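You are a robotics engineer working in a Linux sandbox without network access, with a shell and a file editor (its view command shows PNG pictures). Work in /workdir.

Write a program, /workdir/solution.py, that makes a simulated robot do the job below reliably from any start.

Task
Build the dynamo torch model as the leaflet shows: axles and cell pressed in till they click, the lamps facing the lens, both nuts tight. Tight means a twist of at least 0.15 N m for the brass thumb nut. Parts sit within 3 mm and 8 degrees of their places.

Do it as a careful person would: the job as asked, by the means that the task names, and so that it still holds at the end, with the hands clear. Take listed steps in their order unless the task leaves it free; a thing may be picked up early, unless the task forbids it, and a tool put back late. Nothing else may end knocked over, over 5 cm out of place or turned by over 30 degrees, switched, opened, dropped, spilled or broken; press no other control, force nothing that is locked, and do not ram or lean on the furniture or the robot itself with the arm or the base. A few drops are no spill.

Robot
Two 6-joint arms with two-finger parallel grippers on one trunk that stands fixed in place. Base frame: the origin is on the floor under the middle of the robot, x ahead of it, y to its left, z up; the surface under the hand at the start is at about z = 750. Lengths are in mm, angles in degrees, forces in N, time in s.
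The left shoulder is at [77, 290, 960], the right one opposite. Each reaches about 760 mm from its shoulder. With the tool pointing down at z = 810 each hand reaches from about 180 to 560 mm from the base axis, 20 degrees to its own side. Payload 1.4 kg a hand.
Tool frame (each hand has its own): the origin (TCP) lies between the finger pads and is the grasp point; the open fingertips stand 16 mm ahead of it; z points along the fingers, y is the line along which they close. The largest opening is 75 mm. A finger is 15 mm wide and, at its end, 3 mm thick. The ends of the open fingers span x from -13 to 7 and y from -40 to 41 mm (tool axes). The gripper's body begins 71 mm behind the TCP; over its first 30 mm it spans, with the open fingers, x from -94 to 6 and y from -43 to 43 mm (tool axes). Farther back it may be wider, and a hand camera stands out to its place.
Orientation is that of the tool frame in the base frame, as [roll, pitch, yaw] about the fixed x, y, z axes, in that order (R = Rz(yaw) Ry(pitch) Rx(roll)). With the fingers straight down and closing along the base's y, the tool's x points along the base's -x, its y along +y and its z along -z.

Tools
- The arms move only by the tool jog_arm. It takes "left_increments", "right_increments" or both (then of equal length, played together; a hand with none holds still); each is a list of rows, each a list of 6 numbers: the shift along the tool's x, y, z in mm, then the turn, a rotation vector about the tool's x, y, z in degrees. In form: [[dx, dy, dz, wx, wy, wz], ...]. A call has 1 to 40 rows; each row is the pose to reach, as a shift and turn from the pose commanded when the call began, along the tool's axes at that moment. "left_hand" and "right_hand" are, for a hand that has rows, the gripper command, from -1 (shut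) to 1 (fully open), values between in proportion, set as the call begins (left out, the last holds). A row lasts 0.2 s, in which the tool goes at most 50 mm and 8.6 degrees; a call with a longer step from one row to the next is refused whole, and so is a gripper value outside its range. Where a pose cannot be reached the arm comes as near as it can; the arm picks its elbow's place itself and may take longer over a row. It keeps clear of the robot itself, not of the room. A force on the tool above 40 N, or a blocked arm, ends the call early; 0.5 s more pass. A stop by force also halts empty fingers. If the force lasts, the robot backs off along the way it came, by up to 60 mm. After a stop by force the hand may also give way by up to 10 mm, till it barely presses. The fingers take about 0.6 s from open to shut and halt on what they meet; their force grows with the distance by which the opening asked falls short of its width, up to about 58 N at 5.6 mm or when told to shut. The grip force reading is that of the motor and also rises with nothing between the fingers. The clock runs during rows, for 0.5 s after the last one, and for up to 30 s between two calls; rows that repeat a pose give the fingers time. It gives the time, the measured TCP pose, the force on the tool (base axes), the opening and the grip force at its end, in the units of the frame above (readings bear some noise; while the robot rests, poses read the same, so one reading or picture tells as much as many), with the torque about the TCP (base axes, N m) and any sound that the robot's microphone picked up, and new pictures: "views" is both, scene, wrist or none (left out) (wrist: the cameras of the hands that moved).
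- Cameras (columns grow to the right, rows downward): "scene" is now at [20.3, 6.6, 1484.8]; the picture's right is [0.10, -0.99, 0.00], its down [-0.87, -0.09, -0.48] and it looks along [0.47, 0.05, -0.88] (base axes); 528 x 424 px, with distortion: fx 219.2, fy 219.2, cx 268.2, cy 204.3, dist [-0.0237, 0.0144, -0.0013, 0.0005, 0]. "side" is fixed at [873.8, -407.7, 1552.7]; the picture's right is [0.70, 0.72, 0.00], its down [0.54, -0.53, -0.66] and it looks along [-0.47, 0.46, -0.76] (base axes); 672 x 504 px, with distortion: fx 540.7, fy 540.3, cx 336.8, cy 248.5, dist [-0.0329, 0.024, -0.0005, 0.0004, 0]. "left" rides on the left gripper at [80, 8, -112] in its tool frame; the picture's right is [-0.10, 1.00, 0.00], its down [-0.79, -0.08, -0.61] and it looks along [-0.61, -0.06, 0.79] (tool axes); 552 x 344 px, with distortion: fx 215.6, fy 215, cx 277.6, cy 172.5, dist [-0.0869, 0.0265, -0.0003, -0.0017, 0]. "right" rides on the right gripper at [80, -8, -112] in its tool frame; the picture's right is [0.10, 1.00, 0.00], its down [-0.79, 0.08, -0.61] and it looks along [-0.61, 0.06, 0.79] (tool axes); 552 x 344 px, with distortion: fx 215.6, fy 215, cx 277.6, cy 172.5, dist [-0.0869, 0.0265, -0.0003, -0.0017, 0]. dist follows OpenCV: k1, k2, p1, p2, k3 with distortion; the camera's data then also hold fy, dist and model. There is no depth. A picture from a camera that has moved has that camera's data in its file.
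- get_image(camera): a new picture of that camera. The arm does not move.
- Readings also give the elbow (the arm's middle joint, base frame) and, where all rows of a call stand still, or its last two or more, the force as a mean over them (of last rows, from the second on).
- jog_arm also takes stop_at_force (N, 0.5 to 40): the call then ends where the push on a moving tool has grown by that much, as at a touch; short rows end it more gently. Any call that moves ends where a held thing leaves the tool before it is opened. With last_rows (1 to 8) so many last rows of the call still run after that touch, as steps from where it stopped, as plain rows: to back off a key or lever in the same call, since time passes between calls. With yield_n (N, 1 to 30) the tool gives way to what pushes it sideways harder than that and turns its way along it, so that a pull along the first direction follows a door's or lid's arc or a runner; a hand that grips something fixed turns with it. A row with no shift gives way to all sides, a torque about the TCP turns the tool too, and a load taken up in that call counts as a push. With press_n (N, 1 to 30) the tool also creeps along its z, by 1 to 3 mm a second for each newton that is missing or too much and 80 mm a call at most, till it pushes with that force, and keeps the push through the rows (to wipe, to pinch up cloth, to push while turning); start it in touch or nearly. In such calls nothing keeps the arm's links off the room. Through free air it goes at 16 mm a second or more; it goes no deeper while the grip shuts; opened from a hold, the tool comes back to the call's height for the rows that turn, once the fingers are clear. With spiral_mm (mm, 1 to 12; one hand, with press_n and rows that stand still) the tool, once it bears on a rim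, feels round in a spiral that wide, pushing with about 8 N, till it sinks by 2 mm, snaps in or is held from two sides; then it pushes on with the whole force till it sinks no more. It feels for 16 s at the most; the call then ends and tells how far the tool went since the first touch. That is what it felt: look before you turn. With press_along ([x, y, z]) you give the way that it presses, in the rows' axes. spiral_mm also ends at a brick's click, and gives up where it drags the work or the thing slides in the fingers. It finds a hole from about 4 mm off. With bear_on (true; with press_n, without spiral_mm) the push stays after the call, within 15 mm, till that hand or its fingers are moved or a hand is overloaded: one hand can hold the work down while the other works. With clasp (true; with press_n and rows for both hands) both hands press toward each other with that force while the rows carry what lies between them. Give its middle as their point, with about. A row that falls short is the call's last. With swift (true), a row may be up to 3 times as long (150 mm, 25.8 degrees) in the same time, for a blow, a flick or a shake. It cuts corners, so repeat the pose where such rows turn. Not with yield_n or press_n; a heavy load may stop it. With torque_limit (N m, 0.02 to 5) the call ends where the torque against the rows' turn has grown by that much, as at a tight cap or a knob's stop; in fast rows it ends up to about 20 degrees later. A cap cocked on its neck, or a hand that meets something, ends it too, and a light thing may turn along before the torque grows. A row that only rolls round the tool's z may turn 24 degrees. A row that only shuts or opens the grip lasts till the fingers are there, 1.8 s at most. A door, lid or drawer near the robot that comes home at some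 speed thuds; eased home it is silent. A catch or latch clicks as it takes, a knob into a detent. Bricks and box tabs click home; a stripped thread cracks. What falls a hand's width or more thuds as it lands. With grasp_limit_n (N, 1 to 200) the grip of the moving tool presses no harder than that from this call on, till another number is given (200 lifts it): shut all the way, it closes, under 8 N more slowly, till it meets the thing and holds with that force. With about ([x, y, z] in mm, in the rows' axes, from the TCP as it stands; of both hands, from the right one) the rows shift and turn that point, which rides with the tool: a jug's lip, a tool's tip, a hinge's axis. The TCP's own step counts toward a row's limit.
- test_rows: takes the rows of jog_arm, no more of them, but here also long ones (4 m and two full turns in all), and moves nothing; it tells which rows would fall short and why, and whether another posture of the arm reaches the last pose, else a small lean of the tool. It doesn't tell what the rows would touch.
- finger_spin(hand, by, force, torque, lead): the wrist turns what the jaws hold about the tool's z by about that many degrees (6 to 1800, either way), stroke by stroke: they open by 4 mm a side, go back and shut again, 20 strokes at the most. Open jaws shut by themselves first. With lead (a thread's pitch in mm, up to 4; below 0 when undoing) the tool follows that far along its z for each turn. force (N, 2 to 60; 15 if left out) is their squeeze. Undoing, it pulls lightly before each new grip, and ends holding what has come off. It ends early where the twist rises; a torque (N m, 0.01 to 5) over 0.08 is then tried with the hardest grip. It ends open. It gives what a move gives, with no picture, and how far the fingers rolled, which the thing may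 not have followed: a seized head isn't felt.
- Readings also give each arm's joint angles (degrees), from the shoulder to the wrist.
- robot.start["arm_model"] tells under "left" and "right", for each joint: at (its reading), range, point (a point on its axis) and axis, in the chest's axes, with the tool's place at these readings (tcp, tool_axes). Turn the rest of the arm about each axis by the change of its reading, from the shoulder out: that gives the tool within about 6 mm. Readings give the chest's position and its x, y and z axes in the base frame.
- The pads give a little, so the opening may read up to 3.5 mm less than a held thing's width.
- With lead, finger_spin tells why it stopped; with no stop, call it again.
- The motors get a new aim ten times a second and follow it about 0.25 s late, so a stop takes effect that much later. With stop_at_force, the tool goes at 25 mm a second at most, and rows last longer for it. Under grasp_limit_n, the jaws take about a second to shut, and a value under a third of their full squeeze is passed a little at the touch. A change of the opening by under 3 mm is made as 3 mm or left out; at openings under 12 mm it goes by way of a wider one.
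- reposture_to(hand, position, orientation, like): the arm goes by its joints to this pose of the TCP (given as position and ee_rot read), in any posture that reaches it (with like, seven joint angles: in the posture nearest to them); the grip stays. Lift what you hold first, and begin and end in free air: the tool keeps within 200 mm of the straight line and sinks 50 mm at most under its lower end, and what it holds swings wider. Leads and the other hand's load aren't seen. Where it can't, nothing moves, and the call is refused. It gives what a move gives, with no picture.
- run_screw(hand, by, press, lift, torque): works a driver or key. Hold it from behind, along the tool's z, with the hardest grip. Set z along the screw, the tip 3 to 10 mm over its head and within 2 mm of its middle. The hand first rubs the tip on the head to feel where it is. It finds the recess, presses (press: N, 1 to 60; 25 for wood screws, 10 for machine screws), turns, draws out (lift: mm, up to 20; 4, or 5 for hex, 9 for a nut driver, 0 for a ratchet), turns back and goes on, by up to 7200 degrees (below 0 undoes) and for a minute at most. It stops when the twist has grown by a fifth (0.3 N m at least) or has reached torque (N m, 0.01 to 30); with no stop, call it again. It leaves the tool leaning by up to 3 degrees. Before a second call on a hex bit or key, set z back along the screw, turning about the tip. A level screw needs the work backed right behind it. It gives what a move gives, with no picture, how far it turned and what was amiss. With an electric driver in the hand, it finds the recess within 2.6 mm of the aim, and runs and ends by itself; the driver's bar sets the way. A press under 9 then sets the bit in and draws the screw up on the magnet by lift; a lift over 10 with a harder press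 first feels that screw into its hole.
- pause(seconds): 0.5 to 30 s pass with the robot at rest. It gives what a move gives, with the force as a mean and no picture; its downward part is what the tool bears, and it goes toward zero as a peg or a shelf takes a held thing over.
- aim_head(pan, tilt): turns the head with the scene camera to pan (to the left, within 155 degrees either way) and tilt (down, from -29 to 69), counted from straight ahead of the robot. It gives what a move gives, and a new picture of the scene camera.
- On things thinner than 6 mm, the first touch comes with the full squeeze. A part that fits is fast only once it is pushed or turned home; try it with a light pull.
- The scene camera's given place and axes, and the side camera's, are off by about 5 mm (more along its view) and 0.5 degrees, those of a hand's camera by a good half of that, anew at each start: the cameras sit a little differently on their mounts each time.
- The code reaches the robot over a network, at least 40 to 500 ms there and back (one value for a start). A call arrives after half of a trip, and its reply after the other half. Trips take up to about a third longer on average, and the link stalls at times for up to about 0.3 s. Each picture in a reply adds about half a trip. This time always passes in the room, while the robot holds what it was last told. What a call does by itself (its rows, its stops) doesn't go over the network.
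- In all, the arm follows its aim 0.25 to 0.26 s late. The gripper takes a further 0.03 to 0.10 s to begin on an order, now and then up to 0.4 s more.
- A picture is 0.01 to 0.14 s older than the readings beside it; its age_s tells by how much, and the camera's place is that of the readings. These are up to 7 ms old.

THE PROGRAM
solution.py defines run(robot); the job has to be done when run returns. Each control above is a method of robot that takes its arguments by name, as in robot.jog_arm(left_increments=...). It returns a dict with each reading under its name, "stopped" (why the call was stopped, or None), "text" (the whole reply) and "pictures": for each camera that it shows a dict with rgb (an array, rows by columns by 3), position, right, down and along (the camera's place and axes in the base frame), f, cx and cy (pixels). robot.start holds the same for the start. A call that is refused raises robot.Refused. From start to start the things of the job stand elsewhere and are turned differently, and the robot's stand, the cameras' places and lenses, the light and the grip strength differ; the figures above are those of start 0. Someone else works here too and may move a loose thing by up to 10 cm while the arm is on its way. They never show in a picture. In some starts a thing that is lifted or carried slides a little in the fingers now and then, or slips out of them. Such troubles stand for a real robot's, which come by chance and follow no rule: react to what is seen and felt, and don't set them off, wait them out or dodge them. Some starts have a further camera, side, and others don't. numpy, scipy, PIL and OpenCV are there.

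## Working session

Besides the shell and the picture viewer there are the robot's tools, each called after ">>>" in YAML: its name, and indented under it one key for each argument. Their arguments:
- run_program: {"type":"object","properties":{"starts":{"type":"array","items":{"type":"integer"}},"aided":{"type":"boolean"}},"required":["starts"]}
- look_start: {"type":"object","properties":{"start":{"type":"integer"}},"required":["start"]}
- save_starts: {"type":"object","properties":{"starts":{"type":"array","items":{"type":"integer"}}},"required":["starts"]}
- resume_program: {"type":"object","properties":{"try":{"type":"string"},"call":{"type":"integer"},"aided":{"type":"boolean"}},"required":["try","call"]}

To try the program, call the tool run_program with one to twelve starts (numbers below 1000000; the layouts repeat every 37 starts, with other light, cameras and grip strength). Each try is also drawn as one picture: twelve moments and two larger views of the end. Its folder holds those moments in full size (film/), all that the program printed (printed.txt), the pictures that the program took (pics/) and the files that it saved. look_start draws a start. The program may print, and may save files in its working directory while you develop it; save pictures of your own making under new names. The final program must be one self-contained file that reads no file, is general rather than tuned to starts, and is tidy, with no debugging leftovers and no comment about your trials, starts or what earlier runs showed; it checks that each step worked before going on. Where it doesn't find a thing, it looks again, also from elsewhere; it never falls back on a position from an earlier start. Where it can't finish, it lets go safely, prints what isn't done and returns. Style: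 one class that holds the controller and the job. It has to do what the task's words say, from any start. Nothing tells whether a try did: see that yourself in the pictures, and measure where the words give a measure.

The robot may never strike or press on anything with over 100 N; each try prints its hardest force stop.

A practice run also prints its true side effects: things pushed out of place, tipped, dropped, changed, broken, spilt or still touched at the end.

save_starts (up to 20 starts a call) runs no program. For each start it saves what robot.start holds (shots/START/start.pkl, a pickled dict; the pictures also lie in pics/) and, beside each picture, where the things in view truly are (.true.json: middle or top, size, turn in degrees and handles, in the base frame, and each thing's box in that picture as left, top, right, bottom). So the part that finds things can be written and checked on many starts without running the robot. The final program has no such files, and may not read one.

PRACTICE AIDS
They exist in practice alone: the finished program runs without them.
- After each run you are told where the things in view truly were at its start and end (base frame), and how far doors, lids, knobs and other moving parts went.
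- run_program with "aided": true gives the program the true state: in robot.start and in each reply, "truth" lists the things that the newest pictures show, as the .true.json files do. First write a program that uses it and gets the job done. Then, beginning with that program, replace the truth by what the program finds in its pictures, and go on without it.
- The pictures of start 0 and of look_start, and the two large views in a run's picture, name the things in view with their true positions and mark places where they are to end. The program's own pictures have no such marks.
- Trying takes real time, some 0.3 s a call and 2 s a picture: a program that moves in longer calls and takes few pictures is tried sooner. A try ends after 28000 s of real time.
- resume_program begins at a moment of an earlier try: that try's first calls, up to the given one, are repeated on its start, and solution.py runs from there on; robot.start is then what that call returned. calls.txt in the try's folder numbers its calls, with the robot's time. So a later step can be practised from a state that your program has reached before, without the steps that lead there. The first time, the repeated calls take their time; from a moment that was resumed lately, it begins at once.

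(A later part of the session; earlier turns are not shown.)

```bash
cd /workdir; cat src/h_robot.py src/i_stock.py
```

```text
# ---------------------------------------------------------------- the controller and the job

HANDS = ("left", "right")
ON_LEVEL = (10, 10, 0.01, 0.01, 0.01, 3)
SURE, DOUBTFUL = 0.8, 0.45


class Setback(Exception):
    """A step did not work out; it may be tried again."""


class TorchBuilder:
    """Calibrates both arms on the case, finds the parts and fits them in the leaflet's order."""

    def __init__(self, robot):
        self.robot, self.reply = robot, robot.start
        self.arms = {hand: self.make_arm(hand) for hand in HANDS}
        self.case = self.board = self.maps = None
        self.parts, self.steps = [], [step(*entry) for entry in LEAFLET]

    def make_arm(self, hand):
        read = self.read(hand)
        return Record(chain=make_chain(self.robot.start, hand), errors=USUAL_ERRORS, slack=0.0, part=None,
                      mount=inverse(read) @ make_view(self.robot.start["pictures"][hand]).pose,
                      side=1 if hand == "left" else -1, doubt=45.0, gain=np.ones(3, np.float32))

    # ------------------------------------------------------------ readings

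    def read(self, hand):
        axes = Rotation.from_euler("xyz", self.reply[hand + "_ee_rot"], degrees=True).as_matrix()
        return frame(self.reply[hand + "_position"], axes)

    def angles(self, hand):
        return backward(self.arms[hand].chain, self.read(hand))

    def tool(self, hand):
        """The tool's true pose."""
        arm = self.arms[hand]
        return true_tool(arm.chain, arm.errors, self.angles(hand), arm.slack)

    def opening(self, hand):
        return self.reply[hand + "_gripper_width"]

    def look(self, hand):
        """A new picture of a wrist camera, with its true pose."""
        arm = self.arms[hand]
        self.reply = {**self.reply, **self.robot.get_image(camera=hand)}
        view, tool = make_view(self.reply["pictures"][hand]), self.tool(hand)
        view.pose, view.gain = tool @ nudge(arm.mount, arm.errors[MOUNT]), arm.gain
        view.hidden = hand_mask(view, tool, self.opening(hand))
        return view

    # ------------------------------------------------------------ the room

    def solids(self, without=None):
        """All that is known to be on the table."""
        found = placed(BOARD, self.board) + placed(CASE, self.case)
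        for part in self.parts:
            if part is not without and part.pose is not None and part.hand is None:
                found += placed(part.kind.shape, part.pose)
        return found

    def furniture(self):
        foot = foot_of(np.mean([arm.errors for arm in self.arms.values()], 0))
        return placed(CLUTTER, self.board) + placed([STAND], foot)

    def map_room(self, without=None):
        """Maps the height of things; while a part is missing it could stand anywhere on the table."""
        missing = any(part.pose is None for part in self.parts)
        self.maps = height_map(self.solids(without) + self.furniture() + placed([BLANKET] * missing, self.board))

    # ------------------------------------------------------------ moving

    def send(self, hand, aims, **options):
        """One call that leads the tool through read poses, counted from where it stands."""
        arm, before = self.arms[hand], self.angles(hand)[0]
        steps = inverse(self.read(hand)) @ np.array(aims)
        rows = np.c_[steps[:, :3, 3], turn_of(steps)]
        self.reply = self.robot.jog_arm(**{hand + "_increments": rows.round(3).tolist()}, **options)
        swings, after = backward(arm.chain, np.array(aims))[:, 0], self.angles(hand)[0]
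        for swing in np.diff(np.r_[before, swings[np.abs(swings - swings[-1]) > 0.5], after]):
            arm.slack = np.clip(arm.slack + swing / USUAL_ERRORS[PLAY], -1, 1)

    def follow(self, hand, path, stride=30.0, **options):
        """Moves through a dense path of motor angles, in rows of even length."""
        chain, path = self.arms[hand].chain, np.vstack([self.angles(hand), path])
        poses = forward(chain, path)[0]
        turns = length(turn_of(poses[1:, :3, :3] @ poses[:-1, :3, :3].transpose(0, 2, 1)))
        far = np.cumsum(np.maximum(length(np.diff(poses[:, :3, 3], axis=0)) / stride, turns / 6))
        marks = np.linspace(0, far[-1], int(far[-1]) + 2)[1:]
        aims = list(forward(chain, np.stack([np.interp(marks, np.r_[0, far], column) for column in path.T], 1))[0])
        for first in range(0, len(aims), 24):
            self.send(hand, aims[first:first + 24] + aims[-1:] * (first + 24 >= len(aims)), **options)
            if self.reply["stopped"]:
                raise Setback(f"the {hand} arm was stopped: {self.reply['stopped']}")

    def set_jaws(self, hand, opening):
        self.send(hand, [self.read(hand)], **{hand + "_hand": float(np.clip(opening / 37.5 - 1, -1, 1))})

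    def motors_for(self, hand, poses):
        """The motor angles for true poses close by."""
        arm = self.arms[hand]
        here = motor_angles(arm.chain, arm.errors, self.tool(hand))
        return self.angles(hand) + motor_angles(arm.chain, arm.errors, np.array(poses)) - here

    def glide(self, hand, goal, stride=10.0, **options):
        """Goes straight to a true pose close by."""
        start = self.tool(hand)
        path = [nudge(start, share * gap(goal, start)) for share in np.linspace(0, 1, 7)[1:]]
        self.follow(hand, self.motors_for(hand, path), stride, **options)

    def load_points(self, hand):
        part = self.arms[hand].part
        return () if part is None else carry(part.grip, part.kind.points)

    def route(self, hand, start, goal, opening):
        """A path of true poses that rises just enough to clear everything, or None."""
        arm = self.arms[hand]
        groups = hand_points(opening, self.load_points(hand))
        shares = np.linspace(0, 1, 8)[:, None]
        best = None
        for first in (0, 15, 30, 50, 75, 100, 130, 170):
            for last in (0, 15, 30, 50, 75, 100, 130, 170):
                if best is not None and first + last >= best[0]:
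                    break
                up = frames(start[:3, 3] + shares * first * Z, start[:3, :3])
                down = frames(goal[:3, 3] + shares[::-1] * last * Z, goal[:3, :3])
                if joint_room(arm.chain, arm.errors, np.array([up[-1], down[0]])).min() < 0:
                    continue
                ends = motor_angles(arm.chain, arm.errors, np.array([up[-1], down[0]]))
                count = 2 + int(np.abs(ends[1] - ends[0]).max() / 1.5)
                across = true_tool(arm.chain, arm.errors, np.linspace(*ends, count))
                if clearance(self.maps, arm.chain, across, groups, ROOMY).min() > 6 + arm.doubt:
                    best = first + last, np.vstack([up, across, down])
        return None if best is None else best[1]

    def travel(self, hand, goal):
        """Goes to a true pose, over everything on the table."""
        arm, start, opening = self.arms[hand], self.tool(hand), self.opening(hand)
        path = self.route(hand, start, goal, opening)
        if path is None:
            middle = frame((330, 230 * arm.side, 980), DOWN)
            legs = self.route(hand, start, middle, opening), self.route(hand, middle, goal, opening)
            if any(leg is None for leg in legs):
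                raise Setback(f"no free way for the {hand} arm")
            path = np.vstack(legs)
        self.follow(hand, motor_angles(arm.chain, arm.errors, path))

    def settle(self, hand, goal, within=0.7, tries=4):
        """Corrects the soft arm's aim till the tool rests at a true pose."""
        for _ in range(tries):
            miss = gap(goal, self.tool(hand))
            self.note("settle", miss=miss)
            if max(length(miss[:3]), length(miss[3:])) < within:
                return
            self.send(hand, [forward(self.arms[hand].chain, self.motors_for(hand, goal))[0]])

    def park_pose(self, hand):
        side = self.arms[hand].side
        return frame((290, 500 * side, 1000), turn(Z * 40 * side) @ DOWN)

    def viewpoints(self, hand, target, distance):
        """Free and reachable tool poses from which the wrist camera sees a point ahead of the fingers."""
        arm = self.arms[hand]
        yaw, pitch, roll, slant = (values.ravel() for values in np.meshgrid(
            np.arange(-120, 121, 15), np.arange(-25, 51, 12.5), (-30, -15, 0, 15, 30), (11, 21)))
        axes = spin(Z, yaw + heading(target - arm.chain.points[0])) @ spin(Y, -pitch) @ spin(X, roll) @ DOWN
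        poses = frames(target - (axes @ (arm.mount[:3, 3] + distance * spin(Y, -slant) @ Z)[..., None])[..., 0], axes)
        poses = poses[joint_room(arm.chain, arm.errors, poses) > 5]
        groups = hand_points(self.opening(hand), self.load_points(hand))
        return poses[clearance(self.maps, arm.chain, poses, groups, ROOMY) > 8 + arm.doubt]

    # ------------------------------------------------------------ getting to know the scene

    def overview(self):
        """Finds the case and the board with the head camera."""
        for pan, tilt in ((10, 62), (25, 55), (-10, 55)):
            view = make_view(self.robot.aim_head(pan=pan, tilt=tilt)["pictures"]["scene"])
            case = find_case([view], (), ON_LEVEL)
            board = find_board(view, placed(CASE, case.pose) + placed([STAND], np.eye(4)))
            self.note("overview", view=view, case=case, board=board)
            if min(case.share, board.share) > 0.25:
                return case.pose, board.pose
        raise Setback("the case was not found")

    def calibrate(self, hand):
        """Learns an arm's errors from pictures of the case, taken in postures that differ as much as they can."""
        arm, sightings, visited = self.arms[hand], [], []
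        for number in range(14):
            target = carry(self.case, ((0, -70, 70)[number % 3], 10, FLOOR))
            poses = self.viewpoints(hand, target, (310, 270, 230)[min(number // 3, 2)])
            eyes = unit(poses[:, :3] @ arm.mount[:, 3] - target)
            poses = poses[eyes[:, 2] > (0.85 if number < 2 else 0.65)]
            angles = motor_angles(arm.chain, arm.errors, poses)
            if visited:
                novelty = length((angles[:, None] - visited) * (1.5, 1.5, 1.5, 1, 1.3, 0.5)).min(1)
                merit = np.minimum(novelty, 25 + 10 * number) - 0.05 * length(angles - visited[-1])
            else:
                merit = -poses[:, 2, 2]
            self.travel(hand, poses[merit.argmax()])
            visited.append(self.angles(hand))
            view, around, spread = self.look(hand), placed(BOARD[:1], self.board), (15, 15, 15, 4, 4, 4)
            fit = fit_shape([view], CASE, self.case, spread, around, (10, 8, 6, 4, 3, 2, 2))
            if fit.share < 0.6:
                fit = max(fit, find_case([view], around, spread), key=lambda f: f.share)
            self.note("calibrate", view=view, fit=fit)
            if fit.share > 0.5:
                sightings.append(Record(angles=visited[-1], slack=arm.slack, seen=inverse(view.pose) @ fit.pose,
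                                        place=self.case, view=view))
                arm.errors = fit_errors(arm.chain, arm.errors, arm.mount, sightings)
                arm.doubt = max(0, 40 - 8 * len(sightings))
        self.note("calibrated", hand=hand, sightings=sightings)
        if len(sightings) < 9 or np.median(length(sighting_misses(arm.chain, arm.errors, arm.mount, sightings))) > 1.5:
            raise Setback(f"the {hand} arm could not be calibrated")
        views = [sighting.view for sighting in sightings]
        for view, sighting in zip(views, sightings):
            tool = true_tool(arm.chain, arm.errors, sighting.angles, sighting.slack)
            view.pose = tool @ nudge(arm.mount, arm.errors[MOUNT])
        arm.gain = board_gain(views, self.board, self.case)
        for view in views:
            view.gain = arm.gain
        return views

    def look_at(self, hand, target, distance, earlier=(), faces=None, around=()):
        """A picture of a point, from a direction that adds to the earlier pictures and shows one of the faces."""
        arm = self.arms[hand]
        poses = self.viewpoints(hand, target, distance)
        eyes = poses[:, :3] @ arm.mount[:, 3]
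        free = ~blocked(*self.furniture()[-1], eyes, target[None], 12)[:, 0]
        if not free.any():
            return None
        poses, sights = poses[free], unit(eyes[free] - target)
        moves = np.abs(motor_angles(arm.chain, arm.errors, poses) - self.angles(hand)).max(1)
        merit = -0.5 * np.abs(np.degrees(np.arccos(sights[:, 2])) - 35) - 0.1 * moves
        merit -= 40 * np.isfinite(cast(around, target, sights)[0])
        if earlier:
            known = unit(np.array([view.pose[:3, 3] for view in earlier]) - target)
            merit += np.minimum(np.degrees(np.arccos(np.clip(sights @ known.T, -1, 1))).min(1), 50)
        if faces is not None:
            merit += 60 * np.minimum(np.abs(sights @ faces), 0.7)
        self.travel(hand, poses[merit.argmax()])
        return self.look(hand)

    def survey(self, hand, spots):
        """Pictures that show each of the spots from several directions, as far as the arm can."""
        arm, views, targets = self.arms[hand], [self.look(hand)], []
        for spot in spots:
            if not targets or length(np.array(targets) - spot).min() > 100:
                targets.append(spot)
        poses = np.vstack([self.viewpoints(hand, target, 250)[::2] for target in targets])
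        angles, cameras = motor_angles(arm.chain, arm.errors, poses), poses @ arm.mount
        sights = spots - cameras[:, None, :3, 3]
        local, lens = sights @ cameras[:, :3, :3], Record(**{**vars(views[0]), "pose": np.eye(4)})
        worth = (in_sight(lens, project(lens, local), 25) & (unit(local)[..., 2] > 0.72) & (unit(sights)[..., 2] < -0.65)
                 & ~blocked(*self.furniture()[-1], cameras[:, :3, 3], spots, 8)) * np.minimum(270 / length(sights), 1) ** 3
        need, sights = np.where(worth.sum(0) > 0, 3.0, 0), unit(sights)
        while len(poses) and len(views) < 20:
            gain = np.minimum(worth, need) @ need
            best = np.argmax(gain / (1 + np.abs(angles - self.angles(hand)).max(1) / 200))
            if gain[best] < 2 + len(spots) / 30:
                break
            self.travel(hand, poses[best])
            views.append(self.look(hand))
            need = np.maximum(need - worth[best], 0)
            worth = worth * np.where(worth[best] > 0.3, np.minimum(length(sights - sights[best]) / 0.5, 1), 1)
        return views

    def spots(self, hand):
        """Places where a part could lie, on a hand's side of the table."""
        grid = carry(self.board, make_grid((15, 8), (210, 437), 35).reshape(-1, 3))
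        grid = grid[(carry(inverse(self.board), grid)[:, 1] * self.arms[hand].side > -20)]
        return np.c_[grid[:, :2], height_at(self.ground(), grid) + 8]

    def get_bearings(self):
        """Calibrates both arms while the case stands still, and returns pictures of the whole board."""
        self.case, self.board = self.overview()
        self.parts = [Record(kind=step.kind, pose=None, hand=None, grip=None, step=None, plain=True)
                      for step in self.steps]
        self.map_room()
        views = []
        for hand in HANDS:
            views += self.calibrate(hand) + self.survey(hand, self.spots(hand))
            self.travel(hand, self.park_pose(hand))
        if length(gap(self.overview()[0], self.case)) > 2:
            raise Setback("the case was moved")
        self.board = fit_shape(views[::2], BOARD, self.board, ON_LEVEL, placed(CASE, self.case)).pose
        return views

    # ------------------------------------------------------------ finding the parts

    def ground(self):
        """The height of what loose parts can lie on."""
        return height_map(placed(BOARD[:1], self.board) + placed(CASE[:2], self.case))

    def around(self, part, reach=90):
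        return near(self.solids(part), carry(part.pose, part.kind.middle), part.kind.radius + reach)

    def take_stock(self, views):
        """Finds every part: first those that wait in holders, then the loose ones."""
        for kind, holder in HOLDERS:
            pose = self.board @ holder
            middle = carry(pose, kind.middle)
            fit = refine(nearest_views(views, middle, 4), kind, pose, near(self.solids(), middle, kind.radius + 90),
                         (2, 2, 0.3, 1, 1, 1))
            self.note("holder", kind=kind, fit=fit, pose=pose)
            if fit.merit > DOUBTFUL:
                self.missing(kind)[0].pose = fit.pose
        self.map_room()
        self.locate(views)
        self.map_room()
        for part in self.parts:
            if part.pose is not None and not part.plain:
                part.pose = self.inspect(part.kind, part.pose, part).pose

    def missing(self, kind=None):
        return [part for part in self.parts if part.pose is None and (kind is None or part.kind is kind)]

    def locate(self, views):
        """Looks for the missing parts in the pictures, and takes a closer look at what is in doubt."""
        ground, furniture = self.ground(), self.furniture()
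        grid = carry(self.board, make_grid((15, 8), (219, 450), 3))
        grid[..., 2] = height_at(ground, grid)
        strange, colour = evidence(views, self.solids() + furniture + placed([TABLE], self.board), grid)
        strange *= height_at(height_map(furniture[:-1]), grid) <= TABLE_TOP
        for kind in SEARCH_ORDER:
            for part in self.missing(kind):
                taken = height_map([solid for other in self.parts if other.pose is not None and other.hand is None
                                    for solid in placed(other.kind.shape, other.pose)])
                fits = []
                for place in likely_places(kind, strange * (height_at(taken, grid, 9) <= TABLE_TOP), colour, grid, 6):
                    fits.append(recognise(views, kind, place, self.solids(), ground))
                    if fits[-1].merit > SURE:
                        break
                fits.sort(key=lambda fit: -fit.merit)
                self.note("found", kind=kind, fits=fits)
                for fit in fits[:3]:
                    if 0.2 < fit.merit <= SURE:
                        fit = self.inspect(kind, fit.pose)
                    if fit.merit > DOUBTFUL:
                        part.pose, part.plain = fit.pose, fit.level and fit.lead > 1
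                        break

    def inspect(self, kind, pose, part=None):
        """The fit of a part in close pictures, taken by the nearer hand."""
        middle, views = carry(pose, kind.middle), []
        hand = min(HANDS, key=lambda h: length(self.arms[h].chain.points[0] - middle))
        around = near(self.solids(part), middle, kind.radius + 90)
        self.make_way(hand)
        for _ in range(3):
            faces = pose[:3, :3] @ kind.marks[0].normal if kind.marks else None
            for distance in (195, 230, 270, 320):
                view = self.look_at(hand, middle, distance, views, faces, around)
                if view is not None:
                    views.append(view)
                    break
        ground = self.ground()
        fit = measure(views, kind, pose, around, ground)
        if fit.merit < SURE:
            place = np.r_[middle[:2], height_at(ground, middle)]
            fit = max(fit, recognise(views, kind, place, around, ground), key=lambda f: f.merit)
        self.note("inspected", kind=kind, fit=fit, views=views, around=around)
        return fit

    def make_way(self, hand):
        """Parks the other arm."""
        for other in HANDS:
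            if other != hand and length(gap(self.park_pose(other), self.tool(other))[:3]) > 30:
                self.travel(other, self.park_pose(other))
```

```bash
cd /workdir; cat src/g_parts.py src/j_job.py
```

```text
# ---------------------------------------------------------------- finding parts

LEVELS = (5, 11, 19, 33)
GROUNDS = (TABLE, BOARD[0], CASE[0], CASE[1])


def tint(colours):
    """A colour's hue and saturation, whatever its brightness."""
    logs = np.log(np.asarray(colours, np.float32) + 15)
    return logs[..., ::2] - logs[..., 1:2]


def board_gain(views, board, case):
    """The gains that make a camera show the board in its standard colour."""
    grid = carry(board, make_grid((0, 0), (150, 360), 8))
    bare = (np.abs(carry(inverse(case), grid)[..., :2]) > (170, 95)).any(-1)
    seen = []
    for view in views:
        pixels = project(view, grid)
        shown = in_sight(view, pixels) & bare
        if shown.sum() > 50:
            seen.append(np.percentile(sample(view, pixels)[shown] / view.gain, 75, axis=0))
    return (COLOURS["board"] / np.median(seen, axis=0)).astype(np.float32)


def strangeness(view, solids):
    """At every other pixel: how unlike the bare ground it is (0 to 1), or NaN where a known thing covers it."""
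    rows, columns = view.rgb.shape[:2]
    pixels = np.stack(np.meshgrid(np.arange(0.5, columns, 2), np.arange(0.5, rows, 2)), -1)
    _, which, normal = cast(solids, view.pose[:3, 3], rays_of(view, pixels.reshape(-1, 2)))
    ground = np.array([COLOURS[solid.colour] for solid, _ in solids], np.float32)[which]
    bare = (normal[:, 2] > 0.9) & np.array([any(solid is g for g in GROUNDS) for solid, _ in solids])[which]
    ground, bare = ground.reshape(pixels.shape[:2] + (3,)), bare.reshape(pixels.shape[:2])
    colours = sample(view, pixels)
    light = np.log((colours.sum(-1) + 30) / (ground.sum(-1) + 30))
    grain = cv2.morphologyEx(light, cv2.MORPH_GRADIENT, np.ones((3, 3), np.uint8))
    hue = length(tint(colours) - tint(ground)) - np.maximum(0.08, 0.4 * length(tint(ground)))
    strange = np.maximum.reduce([hue / 0.12, (-light - 0.6) / 0.5, np.minimum((grain - 0.08) / 0.2, 0.8)])
    bare = cv2.erode((bare & in_sight(view, pixels, 0)).astype(np.uint8), np.ones((3, 3), np.uint8)) > 0
    return np.where(bare, np.clip(strange, 0, 1), np.nan).astype(np.float32)


def evidence(views, solids, grid):
    """For points at several levels over a grid: how much all pictures agree on a thing there, and its colour."""
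    points = np.concatenate([grid + Z * level for level in LEVELS])
    total, seen, colour = 0, 0.3, 0
    for view in views:
        pixels = project(view, points)
        strange = cv2.remap(strangeness(view, solids), (pixels / 2 - 0.25).astype(np.float32), None, cv2.INTER_NEAREST,
                            borderValue=np.nan)
        weight = np.isfinite(strange) * np.minimum(280 / length(points - view.pose[:3, 3]), 1) ** 3
        strange = weight * np.nan_to_num(strange)
        total, seen, colour = total + strange, seen + weight, colour + strange[..., None] * sample(view, pixels)
    shape = (len(LEVELS),) + grid.shape[:2]
    return (total / seen).reshape(shape), (colour / (total[..., None] + 1e-6)).reshape(shape + (3,))


def likeness(colours, name):
    """How much colours are like a named one (0 to 1)."""
    wanted = np.array(COLOURS["silver" if name == "steel" else name], np.float32)
    vivid = length(tint(wanted))
    hue = length(tint(colours) - tint(wanted)) / (0.15 + 0.35 * vivid + 0.1 * (name == "black"))
    light = np.log((colours.sum(-1) + 60) / (wanted.sum() + 60)) / (0.4 if name == "black" else 0.8)
    return np.exp(-(hue ** 2 + (np.maximum(light, 0) if name == "black" else light) ** 2) / 2)


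def likely_places(kind, strange, colour, grid, count):
    """The places on a grid that look most like a kind of part; long streaks are edges and shadows."""
    cell = length(grid[1, 0, :2] - grid[0, 0, :2])
    merit = (strange ** 2 * likeness(colour, kind.colour)).max(0).astype(np.float32)
    streak, smooth = int((2 * kind.radius + 25) / cell), cv2.GaussianBlur(merit, None, 0.8)
    merit = smooth - np.maximum(*(cv2.morphologyEx(smooth, cv2.MORPH_OPEN, np.ones(size, np.uint8))
                                  for size in ((1, streak), (streak, 1))))
    merit = cv2.GaussianBlur(merit, None, min(0.4 * kind.radius, 0.5 * kind.radius ** 0.8 + 2) / cell)
    places = []
    for _ in range(count):
        best = np.unravel_index(merit.argmax(), merit.shape)
        if merit[best] > 0.004:
            places.append(grid[best])
        merit[length(grid[..., :2] - grid[best][:2]) < 0.7 * kind.radius + 10] = 0
    return places


def settled(kind, axes, middles, ground):
    """The poses in which a part with these axes touches the ground, with its middle over each place."""
    offsets = (kind.points - kind.middle) @ axes.T
    points = middles[:, None] * (1, 1, 0) + offsets
    lift = (height_at(ground, points) - points[..., 2]).max(1)
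    return frames(middles * (1, 1, 0) + lift[:, None] * Z - axes @ kind.middle, axes)


def attitudes(kind, place, ground):
    """The ways in which a part could rest at a place: flat, or leaning from the edge of what it lies on."""
    ring = np.c_[arc(0.8 * kind.radius, 0, 345, 24), np.zeros(24)]
    slope = height_at(ground, place + ring) @ ring / length(ring).sum()
    leans = [np.eye(3)]
    if 0.6 < length(slope) < 6 and kind.radius < 50:
        leans += [turn(np.cross(unit(slope), Z) * angle) for angle in (18, 34)]
    for axes in kind.attitudes:
        period = 180 if len(kind.twins + kind.lookalikes) > 2 else 360
        for yaw in [0] if kind.round and abs(axes[2, 2]) > 0.9 else np.arange(0, period, 15 if kind.radius < 50 else 7.5):
            for lean in leans[:3 if kind.round and abs(axes[2, 2]) > 0.9 else 2]:
                yield lean @ turn(Z * yaw) @ axes


def colour_match(views, kind, pose, around):
    """How much the pictures show a part's own colours where it should be (0 to 1)."""
    own, match, count = placed(kind.shape, pose), 0.0, 1e-6
    points = carry(pose, kind.middle + (kind.points - kind.middle) * 0.85)[::1 + len(kind.points) // 80]
    for view in views:
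        eye, pixels = view.pose[:3, 3], project(view, points)
        which = cast(own + list(around) + view.solids, eye, unit(points - eye))[1]
        colours = sample(view, pixels[None])[0]
        for number, (solid, _) in enumerate(own):
            shown = (which == number) & in_sight(view, pixels)
            match += 0.7 * shown.sum() if solid.colour == "steel" else likeness(colours[shown], solid.colour).sum()
            count += shown.sum()
    return match / count


def nearest_views(views, point, count):
    """The closest pictures of a point, from directions that differ."""
    around = point + 18 * np.array([X, -X, Y, -Y])
    left = [view for view in views if in_sight(view, project(view, around)).sum() >= 3
            and angle_between(point - view.pose[:3, 3], view.pose[:3, 2]) < 48
            and not blocked(STAND, np.eye(4), view.pose[None, :3, 3], point[None], 3).any()]
    chosen = []
    while left and len(chosen) < count:
        def merit(view):
            sight = view.pose[:3, 3] - point
            return 3 * min([angle_between(sight, v.pose[:3, 3] - point) for v in chosen] + [30]) - length(sight)
        chosen.append(left.pop(int(np.argmax([merit(view) for view in left]))))
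    return chosen


def near(solids, point, reach):
    """The solids that come within reach of a point."""
    def distance(solid, pose):
        local = carry(inverse(pose), point)
        return length(local - np.clip(local, solid.low, solid.high))

    return [item for item in solids if distance(*item) < reach]


def mark_evidence(views, kind, pose, around):
    """How surely the pictures show a part's marks where they should be (above 0), or their absence (below 0)."""
    total = 0.0
    for view in views:
        eye = view.pose[:3, 3]
        for mark in kind.marks:
            points = carry(pose, mark.points)
            sight, pixels = points - eye, project(view, points)
            facing = -unit(sight.mean(0)) @ pose[:3, :3] @ mark.normal
            if facing < 0.25 or not in_sight(view, pixels).all():
                continue
            if (cast(around, eye, unit(sight))[0] < length(sight) - 1).mean() < 0.1:
                contrast = np.sqrt((np.abs(mark.weights @ np.log(sample(view, pixels[None])[0] + 15)) ** 2).mean())
                weight = min(1, 2.5 * (facing - 0.2)) * min(1, 240 / length(sight[0])) ** 3
                total += weight * np.clip(1.5 * (contrast / mark.contrast - 1), -1, 1)
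    return total


def refine(views, kind, pose, around, spread=(4, 4, 2, 8, 8, 10), spans=(4, 3, 2, 2)):
    """Fits a part to the pictures and rates the fit; good pictures of the right part give a merit of about 1."""
    middle = frame(kind.middle)
    fit = fit_shape(views, rebased(kind.shape, inverse(middle)), pose @ middle, spread, around, spans)
    if kind.round:
        fit.pose = fit.pose @ flat(0, 0, 0, turn_of(inverse(fit.pose) @ pose)[2])
    fit.pose = fit.pose @ inverse(middle)
    match = colour_match(views, kind, fit.pose, around)
    fit.merit = (fit.share + 2 * fit.weakest) / 2.8 / kind.clarity * min(1, match / 0.55) * min(1, fit.count / 40)
    return fit


def rested(kind, pose, ground):
    """The pose in which a part would lie flat on the ground, if it is near to one."""
    up, middle = pose[2, :3], carry(pose, kind.middle)
    ups = np.array([side * axes[2] for axes in kind.attitudes for side in (1, -1)[:len(kind.twins + kind.lookalikes) - 1]])
    if kind.round:
        ups = np.c_[length(ups[:, :2])[:, None] * unit(up[:2]), ups[:, 2]]
    tilts = np.cross(ups @ pose[:3, :3].T, Z)
    best = np.argmax(ups @ up)
    level = settled(kind, turn(unit(tilts[best]) * angle_between(ups[best], up)) @ pose[:3, :3], middle[None], ground)[0]
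    floating = carry(level, kind.points)[:, 2].min() - height_at(ground, middle) > 1
    if angle_between(ups[best], up) < 14 and abs(carry(level, kind.middle)[2] - middle[2]) < 4.5 and not floating:
        return level


def measure(views, kind, pose, around, ground):
    """The fit of a part, lying flat if the pictures allow it, and the way round that its marks show."""
    fit = refine(views, kind, pose, around, spans=(4, 3, 2, 2) if kind.radius < 50 else (6, 4, 3, 2, 2))
    level = rested(kind, fit.pose, ground)
    flat_fit = level is not None and refine(views, kind, level, around, (3, 3, 0.01, 0.01, 0.01, 8), (3, 2, 2))
    if flat_fit and flat_fit.merit > 0.85 * fit.merit:
        fit = flat_fit
    fit.level = fit is flat_fit
    ways = sorted(((mark_evidence(views, kind, fit.pose @ other, around) + 0.2 * (fit.pose @ other)[2, 2], k)
                   for k, other in enumerate(kind.lookalikes)), reverse=True)
    fit.pose, fit.lead = fit.pose @ kind.lookalikes[ways[0][1]], ways[0][0] - ways[1][0] if kind.marks else np.inf
    return fit


def recognise(views, kind, place, solids, ground):
    """The best fit of a part that rests near a place."""
    views, around = nearest_views(views, place + 10 * Z, 3), near(solids, place, kind.radius + 90)
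    middles, guesses = place + make_grid((0, 0), [7 + 0.4 * kind.radius] * 2, 2 + kind.radius / 25).reshape(-1, 3), []
    for axes in attitudes(kind, place, ground):
        poses = settled(kind, axes, middles, ground)
        pose = poses[len(poses) // 2]
        scores = scan(views, kind.shape, pose, poses[:, :3, 3] - pose[:3, 3], around, 1.2 + kind.radius / 25)
        guesses.append((scores.max(), poses[scores.argmax()]))
    guesses.sort(key=lambda guess: -guess[0])
    return max((measure(views, kind, pose, around, ground) for _, pose in guesses[:4]), key=lambda fit: fit.merit)
    # ------------------------------------------------------------ handling parts

    def plan(self, step):
        """The best way to bring a part to a step's seat: the part, the hand, and the poses of tool and part."""
        kind, grips, ways = step.kind, grips_of(step.kind), []
        seats = variants_of(kind, self.case @ step.seat)
        for part in self.parts:
            if part.kind is kind and part.step is None and part.pose is not None:
                self.map_room(part)
                starts = variants_of(kind, part.pose)
                for hand, arm in self.arms.items():
                    take = rate_grips(arm, self.maps, kind, starts, 50)
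                    put = rate_grips(arm, self.maps, kind, seats, step.travel + 15)
                    merits = take.max(0) + grips.merits + put.max(0)
                    best = merits.argmax()
                    ways.append(Record(merit=merits[best], part=part, hand=hand, width=grips.widths[best],
                                       tool=starts[take[:, best].argmax()] @ grips.poses[best],
                                       start=starts[take[:, best].argmax()], end=seats[put[:, best].argmax()]))
        way = max(ways, key=lambda w: w.merit)
        self.note("plan", way=way)
        if way.merit == -np.inf:
            raise Setback(f"no way to take the {kind.name}")
        return way

    def sight(self, part, view):
        """Corrects a part's place by one picture."""
        kind, around = part.kind, self.around(part)
        offsets = make_grid((0, 0), (9, 9), 1.5).reshape(-1, 3)
        scores = scan([view], kind.shape, part.pose, offsets, around, 1.5) - 0.008 * length(offsets)
        pose = shifted(part.pose, offsets[scores.argmax()])
        fit = refine([view], kind, pose, around, (3, 3, 0.01, 0.01, 0.01, 5), (3, 2, 2))
        self.note("sight", part=part, fit=fit, view=view, around=around)
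        part.pose = fit.pose if fit.merit > 0.4 else None
        if part.pose is None:
            raise Setback(f"the {kind.name} is no longer there")

    def pick(self, way):
        """Takes a part and lifts it."""
        hand, part = way.hand, way.part
        arm, grip, part.pose = self.arms[hand], inverse(way.tool) @ way.start, way.start
        self.map_room()
        self.make_way(hand)
        self.set_jaws(hand, way.width + JAW_ROOM)
        tips = carry(way.tool, hand_points(way.width)[0])[:, 2].min()
        self.travel(hand, shifted(way.tool, Z * (carry(part.pose, part.kind.points)[:, 2].max() - tips + 18)))
        self.sight(part, self.look(hand))
        tool = part.pose @ inverse(grip)
        above = tool + np.outer(np.r_[Z, 0], np.r_[0, 0, 0, self.tool(hand)[2, 3] - tool[2, 3] - 12])
        self.glide(hand, above)
        self.settle(hand, above, 1.2)
        self.glide(hand, tool, stop_at_force=25)
        self.settle(hand, tool)
        slip = gap(inverse(self.tool(hand)) @ part.pose, grip) * (1, 0, 1, 0, 1, 0)
        self.set_jaws(hand, 0)
        self.note("closed", way=way)
        if not -4 < self.opening(hand) - way.width < 2:
            raise Setback(f"the {part.kind.name} was not caught")
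        arm.part, part.hand, part.grip, part.width = part, hand, nudge(grip, slip), way.width
        self.map_room()
        self.glide(hand, shifted(self.tool(hand), 25 * Z))

    def check_grip(self, hand, view):
        """Measures how the part sits in the fingers."""
        part, tool = self.arms[hand].part, self.tool(hand)
        if self.opening(hand) < part.width - 4:
            raise Setback(f"the {part.kind.name} slipped out of the fingers")
        pinch = tool @ frame((0, 0, 10))
        axes = np.kron(np.eye(2), tool[:3, :3])
        spread = axes @ np.diag(np.array([1.5, 0.5, 0.5, 0.5, 2.5, 0.5]) ** 2) @ axes.T
        shape = rebased(part.kind.shape, inverse(pinch) @ tool @ part.grip)
        fit = fit_shape([view], shape, pinch, spread, self.solids(), (5, 3, 2, 2))
        self.note("grip", fit=fit, view=view, shape=shape, change=inverse(pinch) @ fit.pose)
        part.grip = inverse(tool) @ fit.pose @ inverse(pinch) @ tool @ part.grip
        view.solids = placed(part.kind.shape, tool @ part.grip)

    def check_case(self, view):
        """Corrects the case's pose by one picture."""
        level = flat(*self.case[:2, 3], BOARD_TOP, heading(self.case[:, 0]))
        fitted = [part for part in self.parts if part.step is not None]
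        shape = CASE + [solid for part in fitted for solid in rebased(part.kind.shape, inverse(self.case) @ part.pose)]
        fit = fit_shape([view], shape, level, (4, 4, 1, 0.2, 0.2, 2), placed(BOARD, self.board), (6, 4, 3, 2, 2))
        self.note("case", fit=fit, view=view, shape=shape, change=gap(fit.pose, self.case))
        if fit.share < 0.35:
            raise Setback("the case is no longer there")
        for part in fitted:
            part.pose = fit.pose @ inverse(self.case) @ part.pose
        self.case = fit.pose

    def press(self, hand, force, **options):
        """Pushes straight down, through free air first."""
        chain, read = self.arms[hand].chain, self.read(hand)
        lower = forward(chain, self.motors_for(hand, shifted(self.tool(hand), -10 * Z)))[0]
        along = unit(carry(inverse(read), lower[:3, 3])).round(4).tolist()
        self.send(hand, [read] * options.pop("rows", 5), press_n=force, press_along=along, **options)

    def insert(self, way, step):
        """Brings the held part over its seat and presses it home."""
        hand, part, seat = way.hand, way.part, inverse(self.case) @ way.end
        self.travel(hand, shifted(way.end @ inverse(part.grip), (step.travel + 12) * Z))
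        view = self.look(hand)
        self.check_grip(hand, view)
        self.check_case(view)
        home = self.case @ seat @ inverse(part.grip)
        self.glide(hand, shifted(home, (step.travel + 3) * Z))
        self.settle(hand, shifted(home, (step.travel + 3) * Z), 0.5)
        self.press(hand, step.force, spiral_mm=4)
        self.note("pressed", miss=gap(self.tool(hand), home))
        self.set_jaws(hand, way.width + 8)
        part.pose, part.step, step.part, part.hand, self.arms[hand].part = self.case @ seat, step, part, None, None
        self.map_room()
        self.glide(hand, shifted(self.tool(hand), 40 * Z))
        view = self.look(hand)
        self.check_case(view)
        fit = refine([view], part.kind, part.pose, self.around(part), (0.5, 0.5, 6, 1, 1, 2))
        self.note("verify", part=part, fit=fit, view=view, around=self.around(part))
```

```bash
cd /workdir; cat devjob.py devrun.py dev.py ed.py build.py; cat solution.py
```

```text
exec(open('/workdir/devrun.py').read())
exec(open('/workdir/dev.py').read().split('from mont import mont')[1].split('def save')[0])
class Counting:
    def __init__(s,robot,n=0): s.r=robot; s.n=n; s.start=robot.start; s.Refused=robot.Refused
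    def __getattr__(s,k):
        def call(**a):
            out=getattr(s.r,k)(**a); s.n+=1
            if k in('finger_spin',) or out.get('stopped') or 'press_n' in a or 'sound' in out['text'].lower() or 'click' in out['text'].lower():
                LOG('   #%d %s'%(s.n,k),{x:y for x,y in a.items() if 'incr' not in x and x!='press_along'},'|',' / '.join(l for l in out['text'].split('\n') if not l.startswith(('left_','right_','chest','head','t:'))))
            return out
        return call
class B(TorchBuilder):
    def shot(s,name,view,items,p,r=70):
        rr=int(r*215/length(view.pose[:3,3]-p)); im=draw(view,items,120/rr,around_pt(view,p,rr))
        cv2.putText(im,'%d %s'%(s.robot.n,name),(2,12),0,.45,(0,0,255)); os.makedirs('dbg',exist_ok=True); cv2.imwrite('dbg/%04d_%s.png'%(s.robot.n,name.replace(' ','_')),im)
    def note(s,what,**f):
        f=Record(**f); n='#%d'%s.robot.n
        if what=='found': LOG('found',f.kind.name,[round(float(x.merit),2) for x in f.fits],f.fits and desc(f.kind,f.fits[0]))
        elif what=='inspected':
            LOG('  inspected',f.kind.name,desc(f.kind,f.fit)); v=f.views[0]; s.shot('insp '+f.kind.name,v,[(f.kind.shape,f.fit.pose,f.around)],carry(f.fit.pose,f.kind.middle),f.kind.radius+12)
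        elif what=='plan':
            w=f.way; t2=w.end@inverse(w.start)@w.tool; LOG(n,'PLAN',w.part.kind.name,w.hand,'merit %.1f w%.0f'%(w.merit,w.width),'pitch %.0f -> %.0f'%(angle_between(w.tool[:3,2],-Z),angle_between(t2[:3,2],-Z)),'tcp in part',carry(inverse(w.start),w.tool[:3,3]).round())
        elif what=='settle': LOG('    settle',f.miss)
        elif what=='sight' or what=='verify':
            LOG('  ',n,what,'m%.2f'%f.fit.merit,gap(f.fit.pose,f.part.pose)); s.shot(what+' '+f.part.kind.name,f.view,[(f.part.kind.shape,f.fit.pose,f.around)],carry(f.fit.pose,f.part.kind.middle),f.part.kind.radius+15)
        elif what=='closed': LOG('  ',n,'closed',s.opening(f.way.hand),s.reply[f.way.hand+'_grasp_force'])
        elif what=='grip': LOG('  ',n,'grip %.2f n%.0f'%(f.fit.share,f.fit.count),gap(f.change,np.eye(4))); s.shot('grip',f.view,[(f.shape,f.fit.pose,s.solids())],f.fit.pose[:3,3],55)
        elif what=='case': LOG('  ',n,'case %.2f'%f.fit.share,f.change)
        elif what=='pressed': LOG('  ',n,'pressed',f.miss)
def begin(robot):
    b=B(Counting(robot))
    for hand, arm in b.arms.items(): b.follow(hand, np.linspace(b.angles(hand), backward(arm.chain, b.park_pose(hand)), 40))
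    views=b.get_bearings(); LOG(len(views),'views'); dump(b,'state.pkl',views=[slim(v) for v in views])
    b.take_stock(views); dump(b,'s%04d.pkl'%b.robot.n); LOG('stock',b.robot.n,[p.kind.name for p in b.missing()])
    return b
def resume(robot,path):
    return load(B,'/workdir/runs/'+path,Counting(robot,int(path[-8:-4])))
"""dev harness: runs src/*.py with logging"""
import glob,pickle,time,os,sys,traceback
import numpy as np,cv2
cv2.setNumThreads(1)
np.set_printoptions(precision=2,suppress=True,linewidth=170)
exec(open('/workdir/build.py').read()); exec(compile(build(),'/workdir/core.py','exec'))
def slim(v):
    d=dict(vars(v)); d['rgb']=np.clip(d['rgb'],0,255).astype(np.uint8); d['hidden']=None if d['hidden'] is None else np.packbits(d['hidden'],axis=1); return d
def fat(d):
    v=Record(**d); v.gain=d.get('gain',np.ones(3,np.float32)); v.hidden=None if v.hidden is None else np.unpackbits(v.hidden,axis=1)[:,:v.rgb.shape[1]]>0; return v
KINDS={k.name:k for k in SEARCH_ORDER}
def dump(b,name,**extra):
    d={k:v for k,v in vars(b).items() if k not in('robot','maps','reply','log')}
    d['parts']=[{**vars(p),'kind':p.kind.name,'step':None if p.step is None else [s is p.step for s in b.steps].index(True)} for p in b.parts]
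    d['steps']=None
    d['arms']={h:{**vars(a),'part':None if a.part is None else [p is a.part for p in b.parts].index(True)} for h,a in b.arms.items()}
    d['reply']={k:v for k,v in b.reply.items() if k!='pictures'}
    d.update(extra); pickle.dump(d,open(name,'wb'))
def load(cls,name,robot=None):
    d=pickle.load(open(name,'rb')); b=cls.__new__(cls); vars(b).update(d); b.robot=robot
    if robot is not None: b.reply=robot.start
    b.steps=[step(*e) for e in LEAFLET]
    b.parts=[Record(**{**p,'kind':KINDS[p['kind']],'step':None if p['step'] is None else b.steps[p['step']]}) for p in d['parts']]
    b.arms={h:Record(**{**a,'part':None if a['part'] is None else b.parts[a['part']]}) for h,a in d['arms'].items()}
    for p in b.parts:
        if p.step is not None: p.step.part=p
    if 'views' in d: b.views=[fat(v) for v in d['views']]
    b.map_room(); return b
def LOG(*a):
    with open('log.txt','a') as f: print(*a,file=f)
def desc(k,f): return 'm%.2f %s t%.0f %s%s'%(f.merit,carry(f.pose,k.middle).round(),np.degrees(np.arccos(np.clip(f.pose[2,2],-1,1))),'flat' if getattr(f,'level',0) else '','' if not np.isfinite(getattr(f,'lead',np.inf)) else ' lead %.1f'%f.lead)
import glob,pickle,json,sys,time,copy
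import numpy as np,cv2
np.set_printoptions(precision=2,suppress=True,linewidth=170)
exec(open('/workdir/build.py').read()); exec(compile(build(),'/workdir/core.py','exec'))
from mont import mont
def draw(view,items,s=3,box=None,g=.8,dots=True):
    """items: list of (shape,pose[,around])"""
    H,W=view.rgb.shape[:2]; x0,y0,x1,y1=box or (0,0,W,H)
    M=np.array([[s,0,-x0*s],[0,s,-y0*s]],float)
    im=cv2.warpAffine(np.ascontiguousarray((255*(np.clip(view.rgb[:,:,::-1],0,255)/255)**g).astype(np.uint8)),M,(int((x1-x0)*s),int((y1-y0)*s)),flags=cv2.INTER_CUBIC)
    for k,it in enumerate(items):
        e=find_edges(view,*it,most=5000)
        for u in project(view,carry(it[1],e.points)):
            cv2.circle(im,(int((u[0]-x0)*s*16),int((u[1]-y0)*s*16)),12 if s>2 else 6,[(0,255,255),(255,0,255),(0,255,0),(0,0,255)][k%4],-1,cv2.LINE_AA,4)
    return im
def around_pt(view,p,r):
    u=project(view,np.array(p,float)); return (int(u[0]-r),int(u[1]-r),int(u[0]-r)+2*r,int(u[1]-r)+2*r)
def save(ims,cols,out='v/m.png'): mont(ims,cols,out=out)
def fat(d):
    v=Record(**d); v.gain=d.get('gain',np.ones(3,np.float32)); v.hidden=None if v.hidden is None else np.unpackbits(v.hidden,axis=1)[:,:v.rgb.shape[1]]>0; return v
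def survey(run):
    d=Record(**pickle.load(open(f'runs/{run}/survey.pkl','rb'))); d.views=[fat(v) for v in d.views]; d.scene=fat(d.scene)
    if run[:3]=='012':
        for v in d.views: v.pose[2,3]+=2.4
    return d
def best_views(views,p,n=3):
    p=np.array(p,float); V=[v for v in views if in_sight(v,project(v,p+np.array([[15,15,0],[-15,15,0],[15,-15,0],[-15,-15,0]])),4).all()]
    return sorted(V,key=lambda v:length(v.pose[:3,3]-p))[:n]
def ortho(v,mid,reach,cell,z):
    g=make_grid(mid,reach,cell)+Z*z; u=project(v,g); im=sample(v,u)*in_sight(v,u,0)[...,None]
    return np.ascontiguousarray(np.clip(im[::-1,::-1,::-1],0,255).astype(np.uint8))

def gridded(v,pose,x0,x1,y0,y1,z,s=6,step=10):
    xs=np.arange(x0,x1,1/s); ys=np.arange(y1,y0,-1/s); P=carry(pose,np.stack(np.broadcast_arrays(xs[None],ys[:,None],float(z)),-1))
    im=cv2.remap(v.rgb,project(v,P).astype(np.float32),None,cv2.INTER_CUBIC); im=np.ascontiguousarray((255*(np.clip(im[...,::-1],0,255)/255)**.8).astype(np.uint8))
    for x in range(int(np.ceil(x0/step))*step,x1,step):
        for y in range(int(np.ceil(y0/step))*step,y1,step): cv2.drawMarker(im,(int((x-x0)*s),int((y1-y)*s)),(255,0,0) if x and y else (0,0,255),0,5)
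        if x%(2*step)==0: cv2.putText(im,str(x),(int((x-x0)*s)-8,10),0,.35,(255,0,0))
    for y in range(int(np.ceil(y0/step))*step,y1,step): cv2.putText(im,str(y),(0,int((y1-y)*s)+3),0,.35,(255,0,0))
    return im
RUNS=sorted(glob.glob('runs/01[3]_start*/survey.pkl'),key=lambda f:int(f.split('start')[1].split('/')[0])); RUNS=[f.split('/')[1] for f in RUNS]+['012_start6','012_start9','012_start32']
def sub(f,a,b):
    f='/workdir/src/'+f; s=open(f).read(); assert s.count(a)==1,(f,a,s.count(a)); open(f,'w').write(s.replace(a,b))
def between(f,a,b,new):
    f='/workdir/src/'+f; s=open(f).read(); i=s.index(a); j=s.index(b,i) if b else len(s); open(f,'w').write(s[:i]+new+s[j:])
import glob,os
def build():
    text=''.join(open(f).read() for f in sorted(glob.glob('/workdir/src/*.py')))
    if not os.path.exists('/workdir/core.py') or open('/workdir/core.py').read()!=text:
        tmp='/workdir/core.%d.tmp'%os.getpid(); open(tmp,'w').write(text); os.replace(tmp,'/workdir/core.py')
    return text
import os; os.environ['OPENBLAS_NUM_THREADS']='1'
exec(open('/workdir/devjob.py').read())
def run(robot):
    b=load(B,'/workdir/runs/017_start2/state.pkl',Counting(robot)); rng=np.random.default_rng(0); out=[]
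    for h in HANDS:
        a=b.arms[h]; n=40000
        P=frames(np.c_[rng.uniform(140,330,n),a.side*rng.uniform(-100,520,n),rng.uniform(760,1000,n)],spin(Z,rng.uniform(-180,180,n))@spin(Y,-rng.uniform(-50,70,n))@spin(X,rng.uniform(-30,30,n))@DOWN)
        q=backward(a.chain,P); P=P[np.minimum(q-a.chain.limits[:,0],a.chain.limits[:,1]-q).min(1)>3][:500]
        for k,p in enumerate(P):
            s=inverse(b.read(h))@p; r=robot.test_rows(**{h+'_increments':[np.r_[s[:3,3],turn_of(s)].tolist()]}); out.append((h,p,r['text']))
            if k<3: LOG(r['text'],list(r))
    pickle.dump(out,open('rows.pkl','wb'))
```

View /workdir/start0/pics/000_side.png

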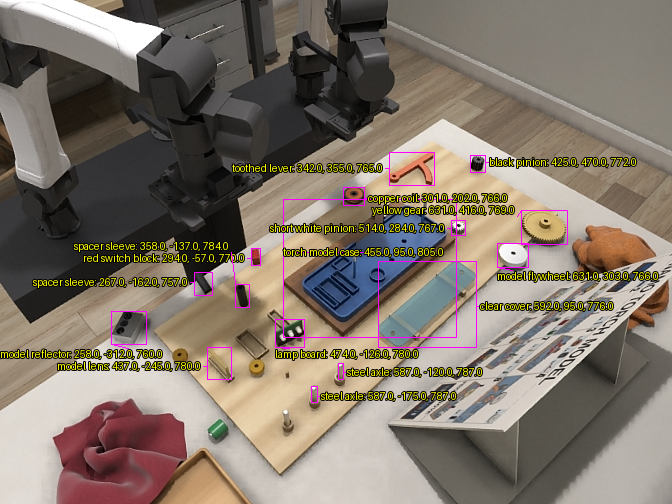

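```bash
cd /workdir; cat t50.py; cat runs/017_start2/log.txt | head -50; tail -5 runs/017_start2/calls.txt; ls runs/017_start2 runs/017_start9; cat runs/017_start2/printed.txt | tail
```

```text
from t40 import *
b=load(B,'runs/017_start2/state.pkl'); o=pickle.load(open('runs/019_start2/rows.pkl','rb'))
rows=[]
for h,p,t in o:
    ok='every row' in t or 'another posture' in t; bad="robot's body" in t and 'no clear' in t
    if not(ok or bad): continue
    a=b.arms[h]; q=backward(a.chain,p); J=forward(a.chain,q)[1]; G=hand_points(75)
    def plate(P): return length(P-np.clip(P,(-200,-435,805),(166,435,866)))
    d=[plate(carry(p,g)).min() for g in G]
    W=np.array([J[3],J[4],J[5],p[:3]@(-44,0,-120,1)]); allp=np.vstack([carry(p,np.vstack(G)),W])
    rows.append([bad,*d,plate(W).min(),length(allp[:,:2]-a.chain.points[0,:2]).min(),length(allp[:,:2]-(0,0)).min(),*q,*p[:3,3]*(1,a.side,1)])
R=np.array(rows); bad=R[:,0]>0; names='tips fing body wrist base mast q1 q2 q3 q4 q5 q6 x y z'.split(); print(a.chain.points)
for k,n in enumerate(names): print(n,'ok',np.percentile(R[~bad,k+1],[0,1,5,50,100]),'bad',np.percentile(R[bad,k+1],[0,50,90,99,100]))
pl=R[:,1:4].min(1); print('plate ok',np.percentile(pl[~bad],[0,1,2,5,10]))
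m=bad&(pl>12); print(m.sum()); print(R[m][np.argsort(-pl[m])][:25,1:].round())
62 views
found lever [0.9] m0.90 [262. 470. 765.] t0 flat
found yellow gear [0.92, 0.7, 0.25, 0.09] m0.92 [475. 518. 770.] t0 flat
found coil [0.92, 0.11] m0.92 [401. 413. 766.] t0 flat
found switch [1.08] m1.08 [242.  86. 770.] t0 flat lead 2.8
found cell [0.69, 0.19, 0.16, 0.14, 0.12, 0.11] m0.69 [ 283. -127.  772.] t0 flat lead 1.5
  inspected cell m0.74 [ 282. -124.  775.] t3  lead 2.4
found lamp board [0.75, 0.35, 0.14, 0.14, 0.12, 0.05] m0.75 [256. -13. 780.] t0 flat
  inspected lamp board m0.56 [256. -13. 781.] t1 
found nut [0.9] m0.90 [ 291. -200.  757.] t0 flat
found nut [0.72, 0.69, 0.56, 0.15, 0.13, 0.1] m0.72 [257. -76. 770.] t18 
  inspected nut m1.01 [260. -76. 768.] t0 flat
found black pinion [0.87] m0.87 [375. 536. 772.] t0 flat
found sleeve [0.92] m0.92 [344. -58. 784.] t0 flat
found sleeve [0.71, 0.21, 0.12, 0.11, 0.11, 0.04] m0.71 [456. -73. 784.] t0 flat
  inspected sleeve m1.04 [457. -74. 784.] t0 flat
found white pinion [0.79, 0.34, 0.26, 0.22, 0.08, 0.01] m0.79 [234. 237. 765.] t15 
165 344.6 s jog_arm
166 344.7 s get_image
167 348.6 s jog_arm
168 348.7 s get_image
169 353.3 s jog_arm
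runs/017_start2:
calls.txt
dbg
film
film.png
log.txt
pics
printed.txt
solution.py
state.pkl

runs/017_start9:
calls.txt
film
film.png
pics
printed.txt
solution.py
  File "/workdir/core.py", line 1248, in send
    self.reply = self.robot.jog_arm(**{hand + "_increments": rows.round(3).tolist()}, **options)
                 ~~~~~~~~~~~~~~~~~~^^^^^^^^^^^^^^^^^^^^^^^^^^^^^^^^^^^^^^^^^^^^^^^^^^^^^^^^^^^^^
  File "<string>", line 7, in call
           ~~~~~~~~~~~~^^
Refused: row 1 steps farther than a row can; nothing moved
```

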